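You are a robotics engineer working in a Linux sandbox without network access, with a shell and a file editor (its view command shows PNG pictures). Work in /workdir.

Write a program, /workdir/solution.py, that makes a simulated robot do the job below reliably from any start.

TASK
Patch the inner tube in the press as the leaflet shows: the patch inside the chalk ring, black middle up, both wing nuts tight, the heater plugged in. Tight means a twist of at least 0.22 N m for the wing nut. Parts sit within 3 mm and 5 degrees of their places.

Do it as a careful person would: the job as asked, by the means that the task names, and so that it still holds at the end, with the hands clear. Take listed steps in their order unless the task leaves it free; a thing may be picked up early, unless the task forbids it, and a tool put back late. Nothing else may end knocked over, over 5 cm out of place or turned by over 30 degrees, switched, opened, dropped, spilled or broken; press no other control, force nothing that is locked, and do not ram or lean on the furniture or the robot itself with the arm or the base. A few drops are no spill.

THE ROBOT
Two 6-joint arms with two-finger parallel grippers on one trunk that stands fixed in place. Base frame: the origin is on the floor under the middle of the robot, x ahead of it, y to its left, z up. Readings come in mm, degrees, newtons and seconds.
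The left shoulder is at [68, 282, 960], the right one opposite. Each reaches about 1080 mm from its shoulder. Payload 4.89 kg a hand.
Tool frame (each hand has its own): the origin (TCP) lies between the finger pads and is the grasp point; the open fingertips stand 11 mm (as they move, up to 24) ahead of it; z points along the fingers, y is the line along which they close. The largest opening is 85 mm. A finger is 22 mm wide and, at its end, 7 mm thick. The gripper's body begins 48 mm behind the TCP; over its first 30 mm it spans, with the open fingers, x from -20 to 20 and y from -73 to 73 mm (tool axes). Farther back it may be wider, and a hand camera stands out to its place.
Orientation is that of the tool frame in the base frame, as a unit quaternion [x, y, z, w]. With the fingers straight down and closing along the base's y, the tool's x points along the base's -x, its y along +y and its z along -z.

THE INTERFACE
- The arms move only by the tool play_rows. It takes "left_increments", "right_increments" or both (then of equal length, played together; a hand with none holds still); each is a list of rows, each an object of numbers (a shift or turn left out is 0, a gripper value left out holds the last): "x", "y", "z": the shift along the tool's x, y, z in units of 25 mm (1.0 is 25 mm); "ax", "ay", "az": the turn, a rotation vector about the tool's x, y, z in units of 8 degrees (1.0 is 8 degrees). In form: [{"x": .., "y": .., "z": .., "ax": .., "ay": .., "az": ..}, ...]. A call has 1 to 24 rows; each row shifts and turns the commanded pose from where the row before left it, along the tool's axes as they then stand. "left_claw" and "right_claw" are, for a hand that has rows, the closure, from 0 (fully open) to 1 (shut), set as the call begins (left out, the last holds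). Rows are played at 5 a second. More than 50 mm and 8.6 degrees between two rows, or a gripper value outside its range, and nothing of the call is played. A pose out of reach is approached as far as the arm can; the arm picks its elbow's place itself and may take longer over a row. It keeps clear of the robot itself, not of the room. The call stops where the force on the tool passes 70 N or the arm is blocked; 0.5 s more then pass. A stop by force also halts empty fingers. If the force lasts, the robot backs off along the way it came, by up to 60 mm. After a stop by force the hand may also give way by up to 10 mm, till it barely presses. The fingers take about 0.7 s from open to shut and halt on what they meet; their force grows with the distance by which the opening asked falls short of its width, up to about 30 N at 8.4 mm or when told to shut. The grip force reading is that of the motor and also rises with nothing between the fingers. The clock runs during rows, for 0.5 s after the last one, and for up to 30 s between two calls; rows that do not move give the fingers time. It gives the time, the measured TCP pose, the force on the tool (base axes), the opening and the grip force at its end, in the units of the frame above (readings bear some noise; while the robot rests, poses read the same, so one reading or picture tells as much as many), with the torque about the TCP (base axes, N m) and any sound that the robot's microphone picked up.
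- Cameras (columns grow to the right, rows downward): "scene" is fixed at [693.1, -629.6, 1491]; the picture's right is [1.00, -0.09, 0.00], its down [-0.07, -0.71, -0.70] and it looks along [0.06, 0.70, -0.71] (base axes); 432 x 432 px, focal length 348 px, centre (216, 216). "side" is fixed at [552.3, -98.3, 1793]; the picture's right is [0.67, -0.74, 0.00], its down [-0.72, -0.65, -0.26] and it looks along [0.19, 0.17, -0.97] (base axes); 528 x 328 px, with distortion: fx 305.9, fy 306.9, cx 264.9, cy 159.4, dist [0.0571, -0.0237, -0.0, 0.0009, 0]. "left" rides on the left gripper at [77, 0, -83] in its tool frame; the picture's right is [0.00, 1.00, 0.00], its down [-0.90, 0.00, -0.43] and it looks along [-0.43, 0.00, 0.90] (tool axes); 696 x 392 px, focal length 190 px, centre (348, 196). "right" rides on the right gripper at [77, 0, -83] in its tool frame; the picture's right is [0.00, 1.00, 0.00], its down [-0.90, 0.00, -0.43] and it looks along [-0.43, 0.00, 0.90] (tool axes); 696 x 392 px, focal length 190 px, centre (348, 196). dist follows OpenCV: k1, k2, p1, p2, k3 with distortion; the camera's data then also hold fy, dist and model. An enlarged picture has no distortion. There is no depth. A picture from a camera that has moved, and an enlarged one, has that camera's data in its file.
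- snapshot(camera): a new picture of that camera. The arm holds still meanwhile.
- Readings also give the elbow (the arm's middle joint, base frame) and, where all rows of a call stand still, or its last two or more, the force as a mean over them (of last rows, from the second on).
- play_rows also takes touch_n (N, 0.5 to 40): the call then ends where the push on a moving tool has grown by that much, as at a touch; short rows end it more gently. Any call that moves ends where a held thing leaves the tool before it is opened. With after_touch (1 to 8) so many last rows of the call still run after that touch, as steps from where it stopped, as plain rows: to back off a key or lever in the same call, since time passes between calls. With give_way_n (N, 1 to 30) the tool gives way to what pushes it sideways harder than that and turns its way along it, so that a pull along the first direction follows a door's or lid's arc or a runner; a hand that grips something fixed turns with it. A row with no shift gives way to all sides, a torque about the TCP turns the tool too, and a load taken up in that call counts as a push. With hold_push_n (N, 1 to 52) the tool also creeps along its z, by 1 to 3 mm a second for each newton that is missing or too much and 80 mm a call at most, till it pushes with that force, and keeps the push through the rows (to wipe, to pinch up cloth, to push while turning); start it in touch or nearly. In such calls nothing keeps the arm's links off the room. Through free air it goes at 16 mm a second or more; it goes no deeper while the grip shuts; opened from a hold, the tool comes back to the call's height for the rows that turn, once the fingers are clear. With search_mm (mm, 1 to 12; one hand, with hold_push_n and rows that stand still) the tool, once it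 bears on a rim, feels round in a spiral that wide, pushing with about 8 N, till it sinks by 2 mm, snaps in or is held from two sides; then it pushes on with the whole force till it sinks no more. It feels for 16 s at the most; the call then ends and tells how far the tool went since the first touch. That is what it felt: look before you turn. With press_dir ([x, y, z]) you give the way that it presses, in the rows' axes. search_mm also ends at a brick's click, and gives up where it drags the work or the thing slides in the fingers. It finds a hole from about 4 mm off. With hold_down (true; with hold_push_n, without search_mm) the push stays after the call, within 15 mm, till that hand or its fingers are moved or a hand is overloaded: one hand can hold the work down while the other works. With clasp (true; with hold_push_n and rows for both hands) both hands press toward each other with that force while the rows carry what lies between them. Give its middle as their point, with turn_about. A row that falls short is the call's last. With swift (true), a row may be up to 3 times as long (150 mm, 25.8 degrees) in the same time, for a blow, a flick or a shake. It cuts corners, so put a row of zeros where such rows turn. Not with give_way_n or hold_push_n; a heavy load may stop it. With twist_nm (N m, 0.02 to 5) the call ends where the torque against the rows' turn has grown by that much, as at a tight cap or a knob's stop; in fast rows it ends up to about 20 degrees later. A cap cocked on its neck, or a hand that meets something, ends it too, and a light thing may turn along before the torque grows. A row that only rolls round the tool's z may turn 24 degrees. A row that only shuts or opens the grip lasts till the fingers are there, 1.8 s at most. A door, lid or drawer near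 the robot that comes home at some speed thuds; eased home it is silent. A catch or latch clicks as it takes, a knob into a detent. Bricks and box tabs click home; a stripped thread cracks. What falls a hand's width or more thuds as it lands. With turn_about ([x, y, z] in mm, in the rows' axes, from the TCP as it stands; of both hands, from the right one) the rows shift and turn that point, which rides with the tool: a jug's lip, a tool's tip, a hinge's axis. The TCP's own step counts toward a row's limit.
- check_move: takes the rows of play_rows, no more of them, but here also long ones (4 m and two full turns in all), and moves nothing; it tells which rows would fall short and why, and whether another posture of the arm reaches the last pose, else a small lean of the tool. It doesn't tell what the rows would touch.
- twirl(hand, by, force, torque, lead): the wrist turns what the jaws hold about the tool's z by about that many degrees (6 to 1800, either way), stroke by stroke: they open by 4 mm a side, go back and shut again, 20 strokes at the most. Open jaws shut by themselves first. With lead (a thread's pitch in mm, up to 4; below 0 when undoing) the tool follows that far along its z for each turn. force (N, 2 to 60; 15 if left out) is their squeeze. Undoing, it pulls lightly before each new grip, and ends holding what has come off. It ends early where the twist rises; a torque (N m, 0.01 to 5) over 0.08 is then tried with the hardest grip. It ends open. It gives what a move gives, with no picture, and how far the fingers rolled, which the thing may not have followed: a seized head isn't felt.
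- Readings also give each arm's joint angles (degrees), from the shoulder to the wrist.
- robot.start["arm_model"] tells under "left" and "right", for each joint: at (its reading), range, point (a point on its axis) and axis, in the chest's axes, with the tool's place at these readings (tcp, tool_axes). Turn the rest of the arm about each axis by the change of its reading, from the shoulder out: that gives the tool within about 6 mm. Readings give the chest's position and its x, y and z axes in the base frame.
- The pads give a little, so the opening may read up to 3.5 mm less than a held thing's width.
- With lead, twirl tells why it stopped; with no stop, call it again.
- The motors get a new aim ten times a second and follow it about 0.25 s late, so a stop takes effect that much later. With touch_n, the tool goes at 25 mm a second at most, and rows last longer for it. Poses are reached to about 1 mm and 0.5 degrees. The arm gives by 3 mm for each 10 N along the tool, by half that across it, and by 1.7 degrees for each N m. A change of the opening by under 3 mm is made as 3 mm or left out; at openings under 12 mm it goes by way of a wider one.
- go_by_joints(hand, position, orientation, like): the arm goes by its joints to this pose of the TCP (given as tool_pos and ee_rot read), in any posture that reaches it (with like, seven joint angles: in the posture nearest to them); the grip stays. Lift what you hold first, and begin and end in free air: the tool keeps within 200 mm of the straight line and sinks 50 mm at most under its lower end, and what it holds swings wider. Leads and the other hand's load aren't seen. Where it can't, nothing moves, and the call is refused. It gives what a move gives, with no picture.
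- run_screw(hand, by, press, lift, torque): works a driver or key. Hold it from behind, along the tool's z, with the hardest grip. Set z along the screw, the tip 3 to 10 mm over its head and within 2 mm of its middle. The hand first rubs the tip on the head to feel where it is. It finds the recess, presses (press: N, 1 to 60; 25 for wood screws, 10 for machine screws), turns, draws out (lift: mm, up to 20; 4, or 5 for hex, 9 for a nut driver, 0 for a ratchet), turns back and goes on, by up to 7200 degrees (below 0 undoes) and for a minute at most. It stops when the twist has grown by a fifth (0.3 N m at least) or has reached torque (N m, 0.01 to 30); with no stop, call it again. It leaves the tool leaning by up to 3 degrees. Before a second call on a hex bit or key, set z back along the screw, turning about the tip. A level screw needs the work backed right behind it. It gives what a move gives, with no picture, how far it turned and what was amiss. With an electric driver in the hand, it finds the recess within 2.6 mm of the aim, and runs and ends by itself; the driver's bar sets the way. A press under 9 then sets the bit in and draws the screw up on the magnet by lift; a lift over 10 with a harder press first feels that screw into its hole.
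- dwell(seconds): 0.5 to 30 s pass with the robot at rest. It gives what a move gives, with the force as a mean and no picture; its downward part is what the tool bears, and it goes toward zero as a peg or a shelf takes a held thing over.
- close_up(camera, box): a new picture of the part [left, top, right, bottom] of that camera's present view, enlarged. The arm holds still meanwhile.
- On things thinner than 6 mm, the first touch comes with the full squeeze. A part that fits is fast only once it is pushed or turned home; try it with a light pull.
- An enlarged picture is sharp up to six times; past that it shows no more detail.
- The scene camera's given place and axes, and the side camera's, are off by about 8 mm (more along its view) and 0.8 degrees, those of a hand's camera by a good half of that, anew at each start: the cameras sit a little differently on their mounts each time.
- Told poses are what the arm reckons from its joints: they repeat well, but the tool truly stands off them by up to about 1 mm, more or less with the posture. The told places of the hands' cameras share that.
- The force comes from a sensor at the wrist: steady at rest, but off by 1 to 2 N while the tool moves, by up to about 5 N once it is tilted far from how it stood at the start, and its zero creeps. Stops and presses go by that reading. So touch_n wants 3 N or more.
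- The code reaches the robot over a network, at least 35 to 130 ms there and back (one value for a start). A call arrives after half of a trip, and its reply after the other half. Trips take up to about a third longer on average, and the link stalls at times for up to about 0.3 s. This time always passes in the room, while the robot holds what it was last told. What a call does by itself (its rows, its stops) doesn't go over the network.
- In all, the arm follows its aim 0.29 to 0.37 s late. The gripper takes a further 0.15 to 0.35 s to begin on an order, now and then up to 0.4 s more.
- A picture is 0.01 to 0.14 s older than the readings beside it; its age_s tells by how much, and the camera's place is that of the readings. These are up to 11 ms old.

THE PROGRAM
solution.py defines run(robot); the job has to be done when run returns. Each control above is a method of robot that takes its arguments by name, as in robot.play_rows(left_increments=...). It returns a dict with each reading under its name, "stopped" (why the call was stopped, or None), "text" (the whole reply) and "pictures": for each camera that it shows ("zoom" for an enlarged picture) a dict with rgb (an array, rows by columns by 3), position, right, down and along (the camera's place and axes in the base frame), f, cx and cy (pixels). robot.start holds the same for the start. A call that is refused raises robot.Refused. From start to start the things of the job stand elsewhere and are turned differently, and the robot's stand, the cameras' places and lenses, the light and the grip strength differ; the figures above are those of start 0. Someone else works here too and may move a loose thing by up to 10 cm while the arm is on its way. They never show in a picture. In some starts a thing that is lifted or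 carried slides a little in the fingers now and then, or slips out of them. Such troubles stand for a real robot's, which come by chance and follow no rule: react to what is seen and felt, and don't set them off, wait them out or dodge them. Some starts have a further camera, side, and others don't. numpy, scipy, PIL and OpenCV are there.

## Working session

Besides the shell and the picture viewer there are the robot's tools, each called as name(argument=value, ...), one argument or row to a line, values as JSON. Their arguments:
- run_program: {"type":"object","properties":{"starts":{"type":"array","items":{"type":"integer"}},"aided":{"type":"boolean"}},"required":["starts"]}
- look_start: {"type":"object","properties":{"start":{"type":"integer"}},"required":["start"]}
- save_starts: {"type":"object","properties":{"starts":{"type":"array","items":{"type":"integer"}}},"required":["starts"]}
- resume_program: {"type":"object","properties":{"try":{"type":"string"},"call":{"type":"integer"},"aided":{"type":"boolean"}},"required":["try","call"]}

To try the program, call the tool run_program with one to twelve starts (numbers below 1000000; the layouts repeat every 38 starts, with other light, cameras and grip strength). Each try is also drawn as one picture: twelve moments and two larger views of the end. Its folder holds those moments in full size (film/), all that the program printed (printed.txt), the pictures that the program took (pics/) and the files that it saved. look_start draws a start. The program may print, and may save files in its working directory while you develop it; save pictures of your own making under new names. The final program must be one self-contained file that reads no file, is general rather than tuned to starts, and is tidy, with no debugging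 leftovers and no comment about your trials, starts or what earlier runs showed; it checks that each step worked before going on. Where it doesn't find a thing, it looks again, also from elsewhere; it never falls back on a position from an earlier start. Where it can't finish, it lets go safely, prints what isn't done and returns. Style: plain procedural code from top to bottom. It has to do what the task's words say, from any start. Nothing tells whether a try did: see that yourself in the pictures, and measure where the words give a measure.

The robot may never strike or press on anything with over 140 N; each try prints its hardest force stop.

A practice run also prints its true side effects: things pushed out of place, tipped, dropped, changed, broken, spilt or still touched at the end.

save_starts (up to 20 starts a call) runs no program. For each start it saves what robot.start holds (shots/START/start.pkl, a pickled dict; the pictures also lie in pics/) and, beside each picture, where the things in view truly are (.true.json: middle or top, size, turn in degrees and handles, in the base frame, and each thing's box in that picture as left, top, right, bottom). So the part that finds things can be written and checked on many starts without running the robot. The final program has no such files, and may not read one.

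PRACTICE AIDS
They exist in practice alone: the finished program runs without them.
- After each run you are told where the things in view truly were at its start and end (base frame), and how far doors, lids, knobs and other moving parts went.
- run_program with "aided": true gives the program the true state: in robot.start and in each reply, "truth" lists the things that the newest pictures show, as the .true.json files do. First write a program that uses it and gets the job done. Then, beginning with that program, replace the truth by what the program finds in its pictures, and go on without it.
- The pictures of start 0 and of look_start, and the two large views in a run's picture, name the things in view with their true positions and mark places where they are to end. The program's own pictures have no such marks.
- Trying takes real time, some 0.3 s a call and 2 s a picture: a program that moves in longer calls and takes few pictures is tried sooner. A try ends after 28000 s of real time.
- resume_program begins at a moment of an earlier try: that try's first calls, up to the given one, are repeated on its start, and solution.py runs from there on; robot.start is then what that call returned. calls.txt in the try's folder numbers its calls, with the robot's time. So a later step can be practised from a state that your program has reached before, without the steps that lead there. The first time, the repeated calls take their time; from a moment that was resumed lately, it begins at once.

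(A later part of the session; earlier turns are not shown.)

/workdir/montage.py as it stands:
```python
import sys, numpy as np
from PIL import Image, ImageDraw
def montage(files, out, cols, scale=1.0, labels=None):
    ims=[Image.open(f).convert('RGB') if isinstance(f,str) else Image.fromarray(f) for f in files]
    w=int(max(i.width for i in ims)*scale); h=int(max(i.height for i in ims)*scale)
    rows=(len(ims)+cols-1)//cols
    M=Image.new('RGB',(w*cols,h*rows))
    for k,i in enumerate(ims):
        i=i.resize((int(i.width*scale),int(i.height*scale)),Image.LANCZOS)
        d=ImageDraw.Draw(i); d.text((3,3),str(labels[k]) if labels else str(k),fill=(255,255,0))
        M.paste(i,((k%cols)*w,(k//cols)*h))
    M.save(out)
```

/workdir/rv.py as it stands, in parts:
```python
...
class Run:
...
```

```bash
cd /workdir && cat dev.py build.sh mkexp.sh lg.sh ed.py rv.py
```

```text
import pickle, traceback, os
np.set_printoptions(precision=2,suppress=True,linewidth=200)
NAMES={'patch':'rubber patch','plate':'mould plate','block':'heater block','bar':'clamp bar','nut':'wing nut','plug':'heater plug'}
HALF={'patch':1.5,'plate':4,'block':22,'bar':5,'nut':10,'plug':25}
def fmt(v):
    if isinstance(v,(float,np.floating)): return '%.2f'%v
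    if isinstance(v,np.ndarray): return '['+' '.join(('%.2f' if abs(x)<3 else '%.1f')%x for x in v.ravel())+']'
    if isinstance(v,(list,tuple)): return '('+' '.join(fmt(x) for x in v)+')'
    return str(v)
def note(*a):
    with open('log.txt','a') as f: f.write('%.0f #%d '%(state['readings']['clock'],state.get('calls',0))+' '.join(fmt(x) for x in a)+'\n')
def note_truth(kind,ref):
    if 'truth' not in state['readings']: return
    for cam in (state.get('last_hand','right'),'scene'):
        T=[t for t in call('snapshot',camera=cam)['truth'] if NAMES[kind] in t['name']]
        if T: break
    if not T: return note('  truth',kind,'unseen')
    t=min(T,key=lambda t:np.linalg.norm(np.array(t['centre'])-ref))
    note('  truth',kind,np.array(t['centre'])-UP*HALF[kind]-ref,'yaw',t.get('yaw'),'tilt',t.get('tilt'))
def note_trace(v): state.setdefault("trace",[]).append(v)
_call=call
def call(name,**k):
    state['calls']=state.get('calls',0)+1
    r=_call(name,**k)
    if name=='close_up': state['last_hand']=k['camera']
    if 'sound' in r['text'].lower() or 'heard' in r['text'].lower() or 'microphone' in r['text'].lower():
        note('  SOUND',[l for l in r['text'].split('\n') if any(w in l.lower() for w in('sound','heard','microphone'))][0][:150])
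    return r
_look=look
def look(hand,points,most=6.0):
    v=_look(hand,points,most); v['n']=state['calls']
    with open('views.pkl','ab') as f: pickle.dump(dict({k:x for k,x in v.items() if k!='rgb'},grey=state['grey'][hand],hand=hand,tool=tool(hand),truth=state['readings'].get('truth')),f)
    return v
_fit=fit
def fit(kind,view,place,axes,freedom,*a,**k):
    r=_fit(kind,view,place,axes,freedom,*a,**k)
    with open('fits.pkl','ab') as f: pickle.dump(dict(kind=kind,n=view.get('n'),start=(place,axes),freedom=freedom,result=r),f)
    return r
def save_state(tag):
    with open('state_%s.pkl'%tag,'wb') as f: pickle.dump({k:v for k,v in state.items() if k not in('robot','readings','survey')},f)
_run=run
def run(robot):
    try: _run(robot)
    except Exception:
        note(traceback.format_exc()); print('CRASH',traceback.format_exc()[-300:])
    save_state('end')
def note_stack(tag=''):
    if 'truth' not in state['readings']: return
    T=call('snapshot',camera='scene')['truth']; r=np.round((state['ring']-(690,35,780))/50)*50+(690,35,780)
    note('  stack',tag,' '.join('%s%s t%s'%(k,tuple(int(c) for c in np.array(t['centre'])-r),t.get('tilt')) for k in ('patch','plate','block','bar','nut','plug') for t in T if NAMES[k] in t['name'] and np.linalg.norm((np.array(t['centre'])-r)[:2])<70).replace(', ',','))
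def note_state():
    save_state(str(state['calls']))
def restore(robot,text):
    import base64
    state.update(pickle.loads(base64.b64decode(text))); state.update(robot=robot,readings=dict(robot.start),emptied={},survey=[]); state.setdefault('missed',[])
#!/bin/bash
# build.sh dev [extra.py] | final
cd /workdir
if [ "$1" = final ]; then cat p1_core.py p2_press.py p3_parts.py p4_fetch.py p5_job.py | grep -v '^ *note[_a-z]*(' > solution.py
else cat p1_core.py p2_press.py p3_parts.py p4_fetch.py p5_job.py dev.py $2 > solution.py; fi
python3 -m py_compile solution.py && python3 -m pyflakes solution.py 2>/dev/null | head; wc -l solution.py
#!/bin/bash
# mkexp.sh runs/dir/state.pkl expfile   (expfile defines experiment())
cd /workdir
{ cat $2; echo "STATE=b'$(base64 -w0 $1)'"; cat <<'X'
def run(robot):
    restore(robot,STATE)
    try: experiment()
    except Exception:
        note(traceback.format_exc()); print('CRASH',traceback.format_exc()[-300:])
    save_state('end')
X
} > _exp.py; ./build.sh dev _exp.py
#!/bin/bash
# lg.sh run_start [from-pattern] [exclude]
f=$(ls -d runs/${1%_*}_start${1#*_})/log.txt
sed -n "/${2:-.}/,\$p" $f | grep -v " stroke \| likely \| stopped touch${3:+\|$3}" | cut -c1-${W:-150}
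def sub(f,*pairs):
    s=open(f).read()
    for a,b in pairs:
        assert s.count(a)==1,(f,a,s.count(a))
        s=s.replace(a,b)
    open(f,'w').write(s)
def redef(f,name,new):
    import re
    s=open(f).read()
    m=re.search(r'^def %s\(.*?(?=^\n\n\S|\Z)'%name,s,re.S|re.M)
    assert m,name
    new=new.strip('\n')
    s=s[:m.start()]+new+'\n'+s[m.end():] if new else s[:m.start()]+s[m.end()+2:]
    open(f,'w').write(s)
"""offline access to a run's views and fits"""
import glob,pickle,json,sys,os
import numpy as np,cv2
from PIL import Image
from montage import montage
exec(open('p1_core.py').read()+open('p2_press.py').read()+open('p3_parts.py').read()+open('p4_fetch.py').read()+open('p5_job.py').read())
np.set_printoptions(precision=2,suppress=True,linewidth=200)
def note(*a): pass
def many(f):
    out=[]
    if not os.path.exists(f): return out
    with open(f,'rb') as h:
        while True:
            try: out.append(pickle.load(h))
            except EOFError: return out
class Run:
    def __init__(s,tag):
        s.d=glob.glob('runs/'+tag.replace('_','_start') if '_start' not in tag else 'runs/'+tag)[0]
        s.meta=many(s.d+'/views.pkl'); s.fits=many(s.d+'/fits.pkl'); s.files=sorted(glob.glob(s.d+'/pics/*zoom.png'),key=lambda f:int(os.path.basename(f).split('_')[0]))
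        s.idx={m['n']:k for k,m in enumerate(s.meta)}
    def raw(s,n): return np.array(Image.open(s.files[s.idx[n]]).convert('RGB'))
    def view(s,n):
        m=s.meta[s.idx[n]]; return dict(m,rgb=(s.raw(n)/m['grey']).astype(np.float32))
    def overlay(s,n,kind=None,pose=None,size=300):
        v=s.view(n); im=s.raw(n)
        if pose is None:
            F=[f for f in s.fits if f['n']==n]
            if not F: return cv2.resize(im,(size*696//392,size))[:,size*152//392:][:,:size].copy()
            f=max(F,key=lambda f:f['result'][0]); kind=f['kind']; pose=f['result'][1:]
        p,A=pose; px=project(v,p+silhouette(OUTLINES[kind],(v['place']-p)@A)[0]@A.T)
        mid=(px.max(0)+px.min(0))/2; h=max((px.max(0)-px.min(0)).max()/2*1.25,60); sc=size/2/h
        im=cv2.warpAffine(im,np.array([[sc,0,size/2-(mid[0]-.5)*sc],[0,sc,size/2-(mid[1]-.5)*sc]]),(size,size))
        for a in (px-mid)*sc+size/2: cv2.circle(im,tuple(int(c*16) for c in a),14,(0,255,0),-1,shift=4)
        return im
if __name__=='__main__':
    ims=[];lab=[];raw=False
    for a in sys.argv[1:]:
        if a=='raw': raw=True
        elif '_' in a: R=Run(a); t=a
        else: ims.append(R.raw(int(a)) if raw else R.overlay(int(a))); lab.append(t+' '+a)
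    montage(ims,'m1.png',min(len(ims),2 if raw else 4),0.8 if raw else 1.0,lab)
```

View /workdir/start0/pics/000_scene.png

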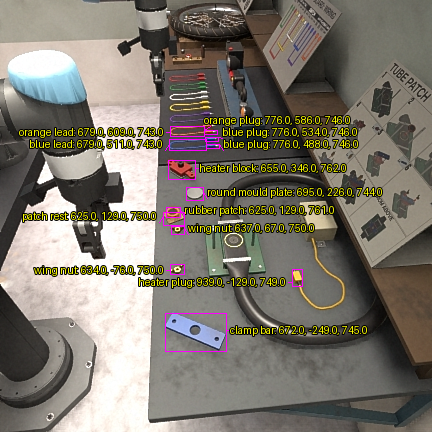

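```bash
cd /workdir && cat t_lay.py; python3 t_lay.py | head -60; ls; ls runs | tr '\n' ' '
```

```text
from tools import *
exec(open('p1_core.py').read()+open('p2_press.py').read()+open('p3_parts.py').read())
state['shoulder']={h:vec(60,420*SIDE[h],960) for h in HANDS}
def need(h,p):
    out=unit((p-shoulder(h))[:2])
    for l in range(30):
        if spare_reach(h,p,attitude(0,l*out))>2: return l
    return 99
rings={}
for i in range(38):
    T=truth(i); g=lambda n:[t for t in T if n in t['name']]
    if g('blue lead'): ring=np.array(g('blue lead')[0]['centre'][:2])+(111,-526)
    else:
        p=load(f'shots/{i}/pics/000_scene.png'); im,X,Y=ortho(p,(780,-60),755,(220,300),4); im=im.astype(np.float32)
        m=cv2.GaussianBlur(paint('press',im/np.median(im.reshape(-1,3),0)),(0,0),16); k=np.unravel_index(m.argmax(),m.shape)
        ring=np.array([round((X[k]-690)/50)*50+690,round((Y[k]-35)/50)*50+35])
    rings[i]=ring
    f=lambda p:'%d/%d'%(need('right',p),need('left',p))
    s=f"{i:2d} {ring[0]:.0f},{ring[1]:.0f}{' ' if g('blue lead') else '?'} ring {f(vec(*ring,875))} far {f(vec(ring[0]+54,ring[1],868))} |"
    for n in ('rubber patch','mould plate','heater block','clamp bar','wing nut'):
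        for t in g(n):
            p=vec(*t['centre'][:2],785)
            if need('right',p)>0: s+=f" {n.split()[1]} {f(p)}"
    t=g('heater plug')[0]; e=heading(t['yaw']); p=vec(*t['centre'])-13*e+UP*40
    s+=' plug spare %.0f'%spare_reach('right',p,attitude(t['yaw']-180,55*e[:2]))
    print(s)
 0 790,-15  ring 0/0 far 0/0 | block 12/0 plug spare 40
 1 740,-65  ring 0/0 far 0/0 | block 9/0 plug spare 105
 2 790,-165  ring 0/6 far 0/16 | plug spare 22
 3 840,-115  ring 0/9 far 0/19 | plate 2/0 block 10/0 plug spare 70
 4 640,35? ring 0/0 far 0/0 | plate 7/0 block 28/0 plug spare 222
 5 740,-165  ring 0/0 far 0/7 | plug spare 71
 6 840,-65  ring 0/2 far 0/13 | block 17/0 plug spare 15
 7 790,-65? ring 0/0 far 0/3 | block 11/0 plug spare 50
 8 840,-65? ring 0/2 far 0/13 | plug spare 27
 9 740,-65  ring 0/0 far 0/0 | plug spare 126
10 840,35  ring 0/0 far 9/2 | plate 3/0 block 24/0 plug spare 17
11 790,-165  ring 0/6 far 0/16 | plug spare 51
12 740,-115  ring 0/0 far 0/0 | plug spare 126
13 840,-65  ring 0/2 far 0/13 | block 14/0 plug spare 37
14 840,-65  ring 0/2 far 0/13 | plate 20/0 block 99/0 plug spare 50
15 790,-165? ring 0/6 far 0/16 | plug spare 82
16 740,-115? ring 0/0 far 0/0 | plug spare 136
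17 840,-15? ring 0/0 far 4/7 | plate 2/0 block 99/0 plug spare 49
18 990,-165? ring 13/99 far 26/99 | plate 16/0 block 10/0 plug spare -16
19 790,-165  ring 0/6 far 0/16 | plug spare 58
20 740,-65  ring 0/0 far 0/0 | plug spare 140
21 840,35  ring 0/0 far 9/2 | plate 11/0 block 25/0 plug spare -8
22 740,-115? ring 0/0 far 0/0 | plug spare 189
23 790,-15  ring 0/0 far 0/0 | block 4/0 plug spare 64
24 740,35  ring 0/0 far 0/0 | block 22/0 plug spare 92
25 740,35  ring 0/0 far 0/0 | plate 2/0 block 99/0 plug spare 108
26 790,-165  ring 0/6 far 0/16 | block 11/0 plug spare 97
27 740,-65  ring 0/0 far 0/0 | block 3/0 plug spare 96
28 690,35  ring 0/0 far 0/0 | plug spare 160
29 840,-65  ring 0/2 far 0/13 | plate 3/0 block 29/0 plug spare 35
30 840,-65  ring 0/2 far 0/13 | plug spare 15
31 790,-15? ring 0/0 far 0/0 | plug spare 85
32 790,-65? ring 0/0 far 0/3 | block 5/0 plug spare 83
33 840,-15  ring 0/0 far 4/7 | plate 2/0 block 99/0 plug spare 56
34 740,-65  ring 0/0 far 0/0 | plug spare 95
35 740,-115  ring 0/0 far 0/0 | plug spare 131
36 840,-15  ring 0/0 far 4/7 | plate 4/0 block 25/0 plug spare 17
37 790,-165? ring 0/6 far 0/16 | plug spare 38
__pycache__
_exp.py
ba0.py
base.py
build.sh
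dev.py
e1.py
e2.py
e3.py
e4.py
ed.py
exp.py
lg.sh
m1.png
m2.png
m3.png
mkexp.sh
montage.py
old
p1_core.py
p2_press.py
p3_parts.py
p4_fetch.py
p5_job.py
pics
runs
rv.py
shots
solution.py
start0
t_cal.py
t_cal2.py
t_cal3.py
t_dim.py
t_fit.py
t_fit2.py
t_held.py
t_lay.py
t_patch.py
t_sv.py
t_sv2.py
tools.py
003_start0 004_start0 005_start0 006_start28 006_start4 007_start4 008_start28 009_start28 010_start28 011_start28 012_start28 013_start28 014_start28 015_start28 016_start28 017_start28 018_start28 019_start28 020_start28 021_start28 022_start39 022_start41 022_start46 022_start48 022_start50 022_start52 022_start54 022_start58 022_start59 022_start61 022_start68 022_start73 023_start0 023_start28 023_start9 024_start28 025_start0 025_start10 025_start17 025_start20 025_start28 025_start3 025_start30 025_start9 026_start0 027_start0 028_start0 029_start0 030_start0 031_start1 031_start16 031_start18 031_start3 032_start1 032_start16 032_start3 033_start16 033_start3 
```

```bash
cd /workdir && mkdir -p old/v2 && cp p?_*.py old/v2/ && cat e4.py; grep -h SOUND runs/02[3-9]*/log.txt | sed 's/^[0-9]* #[0-9]* //' | sort | uniq -c | sort -rn | head; for r in 031_start1 031_start16 031_start18 031_start3 032_start1 033_start16 033_start3; do echo $r; python3 - <<E
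from rv import *
R=Run('$r'); print([(m['n'],m['hand'][0],tuple(int(c) for c in m['tool'][0])) for m in R.meta if m['tool'][0][2]>1050 or m['n']>25])
E
done
```

```text
def prep():
    first,second=state['nuts']
    for n,t in ((first,1981.3),(second,1977.8)): n.update(turned=t,height=NUT_START-1.25*t/360,wings=state['press']['right'][1]-t)
    second['wings']=yaw_and_lean(tool('right')[1])[0]
    state['done']=state['done'][:4]
    return first,second
def feel(hand,point,yaw,opening):
    axes=attitude(yaw)
    at=point+UP*finger_reach(opening)
    travel(hand,at+UP*12,axes,opening=opening); settle(hand,at+UP*4,axes)
    shift(hand,UP*-8,step=1.0,touch_n=4.0); play(hand,[row()]*3)
    z0=tool(hand)[0][2]-at[2]; f0=reading(hand,'wrist_force')[2]
    shift(hand,UP*-1.5,step=1.0,rest=3)
    z1=tool(hand)[0][2]-at[2]; f1=reading(hand,'wrist_force')[2]
    shift(hand,UP*-1.5,step=1.0,rest=3)
    note('feel',point,yaw,z0,f0,z1,f1,tool(hand)[0][2]-at[2],reading(hand,'wrist_force')[2])
    shift(hand,UP*20)
def experiment():
    first,second=prep(); leave(second)
    for hand in ('right','left'):
      park(other(hand))
      for k in range(2):
        for nut in (first,second):
            w=wrap(nut['wings'],180)
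            for s in (-1,1): feel(hand,on_press(hand,nut['end']*54,0,68.2)+heading(w)*16*s,w,0.0)
      4   SOUND heard: snap
      2   SOUND heard: thud
031_start1
[(2, 'r', (660, -250, 1159)), (4, 'l', (659, 169, 1160)), (26, 'l', (739, -65, 940)), (29, 'r', (690, -224, 910)), (31, 'r', (759, -325, 910)), (33, 'r', (840, -344, 910)), (36, 'l', (689, 94, 911)), (38, 'l', (759, 195, 909)), (40, 'l', (839, 215, 910)), (44, 'l', (761, 134, 860)), (47, 'l', (761, 134, 859))]
031_start16
[(2, 'r', (659, -249, 1159)), (4, 'l', (660, 170, 1160)), (26, 'l', (718, -99, 939)), (29, 'r', (688, -274, 910)), (31, 'r', (758, -375, 910)), (33, 'r', (837, -396, 908)), (36, 'l', (690, 45, 910)), (38, 'l', (760, 145, 910)), (40, 'l', (839, 165, 910)), (45, 'r', (748, -278, 859)), (48, 'r', (748, -277, 906))]
031_start18
[(2, 'r', (660, -249, 1160)), (4, 'l', (659, 170, 1160)), (26, 'l', (746, -63, 939)), (29, 'r', (839, -324, 910)), (31, 'r', (909, -424, 909)), (33, 'r', (989, -444, 909)), (36, 'l', (843, -3, 912)), (38, 'l', (910, 95, 910)), (40, 'l', (990, 115, 909)), (44, 'l', (905, 74, 860)), (47, 'l', (905, 75, 860))]
031_start3
[(2, 'r', (659, -249, 1159)), (4, 'l', (659, 169, 1160)), (26, 'l', (752, -54, 940)), (29, 'r', (791, -276, 911)), (31, 'r', (861, -376, 910)), (33, 'r', (942, -394, 910)), (36, 'l', (789, 46, 909)), (38, 'l', (859, 146, 910)), (40, 'l', (939, 165, 910)), (44, 'l', (855, 57, 860)), (47, 'l', (855, 57, 859))]
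032_start1
[(2, 'r', (660, -250, 1159)), (4, 'l', (659, 169, 1160)), (26, 'l', (740, -65, 940)), (31, 'l', (717, 156, 815)), (76, 'l', (752, 138, 763)), (83, 'l', (778, 126, 880))]
033_start16
[(2, 'r', (659, -249, 1159)), (4, 'l', (660, 169, 1160)), (26, 'l', (719, -99, 939)), (31, 'r', (749, -278, 821)), (74, 'r', (729, -339, 761)), (80, 'r', (768, -274, 879))]
033_start3
[(2, 'r', (660, -249, 1160)), (4, 'l', (659, 170, 1160)), (26, 'l', (753, -55, 940)), (31, 'l', (854, 57, 822)), (74, 'l', (831, 106, 763)), (80, 'l', (874, 52, 880))]
```

```bash
cd /workdir && cat tools.py t_sv2.py; grep -n "push\|relaxed\|SOUND" runs/025_start0/log.txt | tail -22 | cut -c1-140
```

```text
import numpy as np, cv2, json, glob, pickle
from PIL import Image
from montage import montage
def load(f):
    d=json.load(open(f[:-3]+'json'))
    for k in ('position','right','down','along'): d[k]=np.array(d[k],float)
    d['rgb']=np.array(Image.open(f).convert('RGB')); return d
def proj(pic,P):
    d=np.asarray(P,float)-pic['position']; z=d@pic['along']
    x,y=d@pic['right']/z,d@pic['down']/z
    if 'dist' in pic:
        k=pic['dist'];r2=x*x+y*y;s=1+k[0]*r2+k[1]*r2*r2+k[4]*r2**3
        x,y=x*s+2*k[2]*x*y+k[3]*(r2+2*x*x),y*s+k[2]*(r2+2*y*y)+2*k[3]*x*y
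    return np.stack([pic['cx']+pic['f']*x,pic['cy']+pic.get('fy',pic['f'])*y],-1)
def ortho(pic,c,z,half,res):
    hx,hy=(half,half) if np.isscalar(half) else half
    xs=c[0]+np.arange(hx,-hx,-res); ys=c[1]+np.arange(hy,-hy,-res)
    X,Y=np.meshgrid(xs,ys,indexing='ij')
    uv=proj(pic,np.stack([X,Y,np.full_like(X,z)],-1)).astype(np.float32)
    return cv2.remap(pic['rgb'],uv[...,0]-0.5,uv[...,1]-0.5,cv2.INTER_LINEAR),X,Y
def truth(i):
    th={}
    for f in glob.glob(f'shots/{i}/pics/*.true.json'):
        for t in json.load(open(f))['things']: th[(t['name'],tuple(t['centre']))]=t
    return list(th.values())
def ortho2(pic,c,z,yaw,half,res,grid=10):
    a=np.radians(yaw); e1=np.array([np.cos(a),np.sin(a)]); e2=np.array([-np.sin(a),np.cos(a)])
    us=np.arange(-half[0],half[0],res); vs=np.arange(half[1],-half[1],-res)
    U,V=np.meshgrid(us,vs)
    P=np.stack([c[0]+U*e1[0]+V*e2[0],c[1]+U*e1[1]+V*e2[1],np.full_like(U,z)],-1)
    uv=proj(pic,P).astype(np.float32)
    im=cv2.remap(pic['rgb'],uv[...,0]-0.5,uv[...,1]-0.5,cv2.INTER_CUBIC)
    if grid:
        o=im.copy()
        for g in range(-200,201,grid):
            x=int(round((g+half[0])/res)); y=int(round((half[1]-g)/res))
            cv2.line(o,(x,0),(x,im.shape[0]),(0,255,255) if g else (255,0,255),1); cv2.line(o,(0,y),(im.shape[1],y),(0,255,255) if g else (255,0,255),1)
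        im=cv2.addWeighted(im,0.7,o,0.3,0)
    return im
from t_fit import *
import sys
k=sys.argv[1]; n=[a for a,b in K.items() if b==k][0]
ims=[];lab=[]
for f in sorted(glob.glob('runs/022_*/data.pkl')):
    d=pickle.load(open(f,'rb')); ring=np.round((d['ring']-[690,35,780])/50)*50+[690,35,780]
    V=[]
    for v,sd in zip(d['survey'],(-1,1)):
        v=dict(v,rgb=v['rgb'].astype(np.float32))
        g=np.median(top_view(v,vec(770,-40+210*sd,740),(110,150),4.)[0].reshape(-1,3),0); v['rgb']=v['rgb']/g; V.append(v)
    cs=sum([[c+(v,) for c in candidates(k,v,ring+vec(-10,-30,-20 if k=='patch' else -40),(240,500),2.5 if k in('block','bar') else 1.5,3)] for v in V],[])
    cs.sort(key=lambda c:-c[0])
    for c in cs:
        im,_=top_view(c[3],c[1]+UP*FACE[k],48,1.0); ims.append((im*110).clip(0,255).astype(np.uint8)); lab.append('%s %.2f'%(f[14:16],c[0]))
montage(ims,sys.argv[2],12,1.0,lab)
179:653 #397 push 3.86 [-0.60 -0.10 8.8] [-0.03 0.10 -0.02]
180:654 #398 push 6.10 [0.00 0.60 7.7] [-0.09 0.12 -0.05]
181:656 #399 push 6.06 [-0.20 0.30 9.0] [-0.09 0.09 -0.05]
182:657 #400 push 6.43 [-1.10 0.00 11.9] [-0.10 0.09 -0.06]
183:658 #401 push 6.53 [-1.10 0.00 12.4] [-0.12 0.10 -0.07]
184:660 #402 push 6.70 [-1.40 -0.10 13.7] [-0.13 0.06 -0.08]
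185:661 #403 push 7.00 [-1.60 -0.40 15.3] [-0.13 0.08 -0.07]
186:662 #404 push 7.27 [-2.10 -0.50 16.7] [-0.17 0.06 -0.09]
187:664 #405 push 7.51 [-0.10 -1.10 18.0] [-0.10 -0.04 -0.05]
188:665 #406 push 7.67 [0.20 -1.20 19.7] [-0.10 -0.03 -0.04]
189:667 #407 push 8.01 [-2.60 -1.30 21.0] [-0.13 -0.05 -0.07]
190:668 #408 push 8.21 [-0.30 -1.50 22.2] [-0.11 -0.13 -0.06]
191:669 #409   SOUND heard: snap
192:669 #409 push 12.07 [0.60 -0.30 18.0] [-0.15 -0.16 -0.07]
193:671 #410 push 12.04 [0.40 1.50 19.1] [-0.18 -0.18 -0.04]
194:672 #411 push 12.11 [-0.50 -1.20 22.6] [-0.21 -0.11 -0.06]
195:673 #412 push 12.07 [0.00 1.30 23.9] [-0.23 -0.15 -0.05]
196:675 #413 push 12.07 [-0.70 0.90 25.7] [-0.22 -0.16 -0.04]
197:676 #414 push 12.15 [-0.30 0.80 27.3] [-0.25 -0.11 -0.06]
198:677 #415 push 12.15 [-1.50 -1.50 29.4] [-0.31 -0.11 -0.11]
199:679 #416 push 12.15 [-1.20 0.50 31.3] [-0.30 -0.06 -0.08]
200:681 #417 relaxed 12.17 [1.70 2.50 14.3]
```

```bash
cd /workdir && cat exp.py; cat t_fit.py | head -30; cat runs/033_start3/log.txt | cut -c1-160 | tail -32
```

```text
def restore(robot,text):
    import base64
    state.update(pickle.loads(base64.b64decode(text))); state.update(robot=robot,readings=dict(robot.start),emptied={},survey=[])
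def rel(tag):
    T=[t for t in call('snapshot',camera='right')['truth'] if 'heater plug' in t['name']]
    p,A=tool('right'); play('right',[row()]*3)
    c=np.array(T[0]['centre']) if T else p
    pin=A@state['h'][1][:,0]
    note(tag,p,'rel',A.T@(c-p),'tilt',T[0]['tilt'] if T else None,'expected',np.degrees(np.arccos(-pin[2])),reading('right','wrist_force'),reading('right','wrist_torque'))
def run(robot):
    restore(robot,STATE); h='right'
    T=[t for t in call('snapshot',camera='scene')['truth'] if 'heater plug' in t['name']][0]
    sure,place,yaw,view=inspect(h,'plug',vec(*T['centre'][:2],740))
    held=take(h,'plug',place,yaw,180,32); state['h']=held; rel('taken')
    p,A=tool(h)
    for z in (20,55,130): move(h,p+UP*z,A,step=25); rel('up')
    q,B=tool_for(held,on_press(h,z=SOCKET_TOP+12)-PIN_DOWN@PIN_TIP,PIN_DOWN)
    rows=rows_through(h,[(vec(q[0],q[1],905),B),(q,B)],25)
    for k in range(0,len(rows),4): play(h,rows[k:k+4]); rel('go')
    for k in range(3): call('dwell',seconds=2); rel('wait')
STATE=b'gASVawgAAAAAAAB9lCiMCHNob3VsZGVylH2UKIwFcmlnaHSUjBZudW1weS5fY29yZS5tdWx0aWFycmF5lIwMX3JlY29uc3RydWN0lJOUjAVudW1weZSMB25kYXJyYXmUk5RLAIWUQwFilIeUUpQoSwFLA4WUaAeMBWR0eXBllJOUjAJmOJSJiIeUUpQoSwOMATyUTk5OSv////9K/////0sAdJRiiUMYzczMzMwMTkAAAAAAAEB6wM3MzMzMAI5AlHSUYowEbGVmdJRoBmgJSwCFlGgLh5RSlChLAUsDhZRoE4lDGM3MzMzMDE5AAAAAAABAekDNzMzMzACOQJR0lGJ1jAZjYW1lcmGUfZQoaAN9lCiMAWaUR0BnsAAAAAAAjAZjZW50cmWUaAZoCUsAhZRoC4eUUpQoSwFLAoWUaBOJQxAAAAAAAMB1QAAAAAAAgGhAlHSUYowFcGxhY2WUaAZoCUsAhZRoC4eUUpQoSwFLA4WUaBOJQxhoZmZmZuZSQACcmZmZmck/0MzMzMzMVMCUdJRijARheGVzlGgGaAlLAIWUaAuHlFKUKEsBSwNLA4aUaBOJQ0iQ3s9jlM1av5/WjBUG4uy/DwCK8kCN279LAi5W/P/vP3AhlHuskV6/AGASO61MHT8AlvfIGqBNv7TewAY9jdu/4dLELQni7D+UdJRidWgYfZQoaCJHQGewAAAAAABoI2gGaAlLAIWUaAuHlFKUKEsBSwKFlGgTiUMQAAAAAADAdUAAAAAAAIBoQJR0lGJoKmgGaAlLAIWUaAuHlFKUKEsBSwOFlGgTiUMYkm6KXxtPU0DCapF1oOTQv9F4pjF5g1TAlHSUYmgxaAZoCUsAhZRoC4eUUpQoSwFLA0sDhpRoE4lDSCptfYgiFlW/JbgATgnk7L8+/L/h04Tbv02O7bv9/+8/dAB+raUKWL8ytg69UgoXP2KdXfptRke/T+1yddGE27/3ZzI4C+TsP5R0lGJ1dYwFcHJlc3OUfZRoA2gGaAlLAIWUaAuHlFKUKEsBSwOFlGgTiUMYu5zCwzCQhUCrTpTPMptBQIy90WX4X4hAlHSUYmgEjAZzY2FsYXKUk5RoE0MIEfuvyYhu4L+UhpRSlIaUc4wEZG9uZZRdlCiMBXBhdGNolIwFcGxhdGWUjAVibG9ja5SMA2JhcpSMCXdpbmcgbnV0c5SMBHBsdWeUZYwEbnV0c5RdlCh9lCiMBGhhbmSUaAOMA2VuZJRK/////4wGaGVpZ2h0lGhUaBNDCCfDaN/nokdAlIaUUpSMBXdpbmdzlEdAKyBmwpBHk4wGdHVybmVklGhUaBNDCG8rQiyGnKFAlIaUUpR1fZQoaGRoA2hlSwFoZmhUaBND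CIiDgU2DsEdAlIaUUpRoakdAWccjdYO1m2hraFRoE0MIr8nSvEpfoUCUhpRSlHVljAVtb3VudJR9lChoA2gGaAlLAIWUaAuHlFKUKEsBSwaFlGgTiUMwMoBe+xywqj97r1mJcWUOQP5w6DMS6Q/APh0udqe80D8KY01rgvK8v/lTSmEyit8/lHSUYmgYaAZoCUsAhZRoC4eUUpQoSwFLBoWUaBOJQzAAAAAAAAAAAAAAAAAAAAAAAAAAAAAAAAAAAAAAAAAAAAAAAAAAAAAAAAAAAAAAAACUdJRidYwEZ3JleZR9lChoA2gGaAlLAIWUaAuHlFKUKEsBSwOFlGgTiUMYAAAAABAMX0AAAAAAANRdQAAAAACg61xAlHSUYmgYaAZoCUsAhZRoC4eUUpQoSwFLA4WUaBOJQxgAAAAA0AFgQAAAAAAgOl9AAAAAAJAoX0CUdJRidYwEcmluZ5RoBmgJSwCFlGgLh5RSlChLAUsDhZRoE4lDGLucwsMwkIVAq06UzzKbQUCMvdFl+F+IQJR0lGKMB2VtcHRpZWSUfZQoaFtdlChoBmgJSwCFlGgLh5RSlChLAUsDhZRoE4lDGLucwsMwbIBAVifKZ5nNWUCMvdFl+L+HQJR0lGJoBmgJSwCFlGgLh5RSlChLAUsDhZRoE4lDGJqZmZmZJYRAAAAAAABATECs/Ghh+L+HQJR0lGJlaFxdlGgGaAlLAIWUaAuHlFKUKEsBSwOFlGgTiUMYu5zCwzDsgUBVsWswzWREwIy90WX4H4dAlHSUYmFoXV2UaAZoCUsAhZRoC4eUUpQoSwFLA4WUaBOJQxi7nMLDMGyBQNWJ8llm+3FAjL3RZfgfh0CUdJRiYWheXZRoBmgJSwCFlGgLh5RSlChLAUsDhZRoE4lDGLucwsMw9IVAK3YNppkEccCMvdFl+B+HQJR0lGJhjANudXSUXZQoaAZoCUsAhZRoC4eUUpQoSwFLA4WUaBOJQxi7nMLDMAiEQKrYNZhmklnAjL3RZfgfh0CUdJRiaAZoCUsAhZRoC4eUUpQoSwFLA4WUaBOJQxi7nMLDMGCDQFXsGkwz+WLAjL3RZfgfh0CUdJRiZWhgXZQoaAZoCUsAhZRoC4eUUpQoSwFLA4WUaBOJQxi7nMLDMPCJQKrYNZhmMlDAjL3RZfgfh0CUdJRiaAZoCUsAhZRoC4eUUpQoSwFLA4WUaBOJQxi7nMLDMACDQFXsGkwzGWTAjL3RZfgfh0CUdJRiaAZoCUsAhZRoC4eUUpQoSwFLA4WUaBOJQxi7nMLDMJCDQKrYNZhmclvAjL3RZfgfh0CUdJRiaAZoCUsAhZRoC4eUUpQoSwFLA4WUaBOJQxi7nMLDMDCMQFh1onyW2RxAjL3RZfgfh0CUdJRiZXWMBWNhbGxzlE0AAowJbGFzdF9oYW5klGgDjARmcmVllGgGaAlLAIWUaAuHlFKUKEsBSwOFlGgTiUMYMzMzMzMz4z8AAAAAAADgPwAAAAAAAPC/lHSUYnUu'
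from tools import *
import time,sys
exec(open('p1_core.py').read()+open('p2_press.py').read()+open('p3_parts.py').read())
np.set_printoptions(precision=1,suppress=True,linewidth=200)
K={'rubber patch':'patch','mould plate':'plate','heater block':'block','clamp bar':'bar','wing nut':'nut','heater plug':'plug'}
def overlay(v,raw,kind,p,A):
    im=raw.copy(); pts,_=silhouette(OUTLINES[kind],(v['place']-p)@A)
    for q in project(v,p+pts@A.T): cv2.circle(im,tuple(int(c*16-8) for c in q),20,(0,255,0),-1,shift=4)
    return im
def white(d):
    im,_=top_view(d['survey'][0],d['ring']+vec(-60,0,-40),(150,300),4)
    im=im[im.max(2)>0]; return np.median(im,0)
if __name__=='__main__':
  ims=[];lab=[]
  for f in sorted(glob.glob('runs/022_*/data.pkl')):
    d=pickle.load(open(f,'rb')); w=white(d); s=f[14:16]
    for n,v,now,t in d['parts']:
        k=K[n]; raw=v['rgb']; v=dict(v,rgb=(raw/w).astype(np.float32))
        now=[u for u in now if u['name']!='patch rest']
        T=min(now,key=lambda u:np.linalg.norm(np.array(u['centre'][:2])-t[0][:2]))
        c=vec(*T['centre'][:2],760 if k=='patch' else 740)
        t0=time.time()
        cs=candidates(k,v,c+vec(5,-7,0),100 if k in('block','bar') else 60,1.0,2)
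        r=[fit(k,v,p,turn(UP*y),vec(10,10,1,0.01,0.01,15)) for sc,p,y in cs]
        q,p,A=r[0]
        print(s,k,'cand %.2f/%.2f'%(cs[0][0],cs[1][0]),'q %.2f/%.2f'%(q,r[1][0]),p-c,'yaw %.1f'%wrap(bearing(A[:,0])-T['yaw']-(90 if k in('block','bar') else 0),180) if k not in('patch','plate') else '','%.2fs'%(time.time()-t0))
        ims.append(np.ascontiguousarray(overlay(v,raw,k,p,A)[:,152:544])); lab.append(s)
  montage(ims,'m1.png',7,0.5,lab)
4 #4 press 0.39 [802.0 -95.9 755.0] ([843.9 -109.8 780.0] 24.17)
24 #15 calibrate right (5 5 5 5 5) [-1.01 -4.4 5.9 -0.08 -0.12 -0.23 840.6 -116.0 780.5 0.58] [0.16 0.25 0.48]
47 #26 calibrate left (4 5 3 5 5) [-6.5 4.4 -1.77 -0.45 0.08 -0.35 841.0 -114.4 780.6 0.36] [0.12 0.21 0.68]
47 #28 plate [14.0 172.4 -40.0] [0.86 0.36] 73.38 [0.96 -0.29 -0.00]
58 #32 down None [-0.20 0.00 -0.44]
62 #34 grip 53.70 [-7.0 2.60 2.60]
64 #37 drag [-1.60 1.90 0.86] [-9.1 -6.2 2.20] 53.70 ([-1.00 3.0 3.4] 0)
65 #40 drag [0.10 6.1 0.76] [-11.1 -8.3 2.00] 53.70 ([1.00 7.0 3.4] 0)
67 #43 drag [6.4 18.7 1.06] [0.10 4.4 2.10] 53.70 ([7.0 20.0 3.4] 1)
69 #46 drag [8.1 22.1 1.16] [-3.7 -0.70 2.10] 53.70 ([8.0 23.0 3.4] 1)
71 #49 drag [9.5 25.8 1.06] [-3.5 -3.6 1.30] 53.70 ([10.0 27.0 3.4] 1)
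72 #52 drag [12.1 32.9 1.36] [-2.30 -2.00 1.70] 53.70 ([12.0 34.0 3.4] 0)
74 #55 drag [7.8 36.8 1.46] [3.0 -0.50 1.20] 53.70 ([8.0 38.0 3.4] 1)
76 #58 drag [2.80 39.5 1.56] [3.3 -0.40 1.60] 53.70 ([3.0 40.0 3.4] 1)
78 #61 drag [-2.40 42.3 1.36] [3.6 0.10 2.10] 53.70 ([-3.0 43.0 3.4] 0)
80 #64 drag [-8.3 44.6 1.16] [2.40 -2.50 1.90] 53.70 ([-8.0 46.0 3.4] 0)
82 #67 drag [-13.5 46.3 1.16] [4.0 -6.1 1.80] 53.70 ([-13.0 47.0 3.4] 0)
84 #70 drag [-18.6 46.7 1.26] [5.9 -10.2 1.10] 53.70 ([-19.0 48.0 3.4] 0)
86 #73 drag [-23.5 48.8 1.46] [8.0 -12.8 1.00] 53.70 ([-23.0 50.0 3.4] 0)
92 #78 end ([-22.0 49.0 3.4] 1)
```

```bash
cd /workdir && grep -l "drag" *.py; sed -n '/^def tube_line\|^def experiment\|^def run/,$p' _exp.py | cut -c1-220 | grep -v "^STATE" | head -70; grep -n "drag" solution.py | head
```

```text
_exp.py
solution.py
def tube_line():
    t=np.radians(np.linspace(-150,150,301)); n=3.2
    return np.c_[213.5-213.5*np.sign(np.cos(t))*np.abs(np.cos(t))**(2/n),283*np.sign(np.sin(t))*np.abs(np.sin(t))**(2/n)]
def tr(name):
    T=[t for t in call('snapshot',camera=state['h'])['truth']+call('snapshot',camera='scene')['truth'] if name in t['name']]
    return (np.array(T[0]['centre']),T[0].get('tilt')) if T else None
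def run(robot):
  try:
    begin(robot); find_press()
    T=[t for t in robot.start['truth']+call('snapshot',camera='scene')['truth']+call('snapshot',camera='left')['truth'] if 'mould plate' in t['name']][0]
    p=vec(*T['centre'][:2],0); h=state['h']='left' if p[1]>state['ring'][1] else 'right'; park(other(h)); p[2]=table_height(h)
    L=tube_line()+state['ring'][:2]; k=np.linalg.norm(L-p[:2],axis=1).argmin(); yaw=wrap(bearing(L[k+1]-L[k-1]),180)
    n=heading(yaw+90); n*=np.sign(n[0]); note('plate',p-state['ring'],L[k]-p[:2],yaw,n)
    yaw=wrap(yaw,180); yaw=min((yaw,yaw-180,yaw+180),key=lambda y:abs(wrist_roll(h,p,attitude(y))))
    at,A=grasp_pose('plate',p,yaw,0.0)
    travel(h,at+UP*60,A,opening=70.0,rest=2); look(h,p+ring_points(70,8)); note_state()
    note('down',move(h,at,A,step=4.0,touch_n=4.0),tool(h)[0]-at); play(h,[row()]*3); free=reading(h,'wrist_force')
    note('grip',grip(h,0.0),reading(h,'wrist_force')-free)
    T=tube_line(); s=np.sign(T[k,1]); goal=np.abs(T[:,1]-s*max(205,abs(T[k,1]))+1000*(T[:,0]>200)).argmin()
    d=vec(*(T[goal]-T[k]),0); n2=heading(bearing(T[goal+1]-T[goal-1])+90); n2*=-np.sign(n2[0])
    for leg,cnt in ((d,6),(n2*42,7)):
      for j in range(cnt):
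        shift(h,leg/cnt,step=3,rest=2); f=reading(h,'wrist_force')-free
        t=tr('mould plate')
        note('drag',tool(h)[0]-at,f,width(h),t and (t[0]-p,t[1]))
        if np.linalg.norm(f)>25: break
    look(h,p+ring_points(70,8))
    grip(h,85); shift(h,UP*60,step=6)
    t=tr('mould plate'); note('end',t and (t[0]-p,t[1]))
    travel(h,*drawn_in(h,p+UP*140+n*20,attitude(0.0)),opening=85.0,rest=2); look(h,p+ring_points(90,8))
  except Exception: note(traceback.format_exc())
  save_state('end')
1264:        note('drag',tool(h)[0]-at,f,width(h),t and (t[0]-p,t[1]))
```

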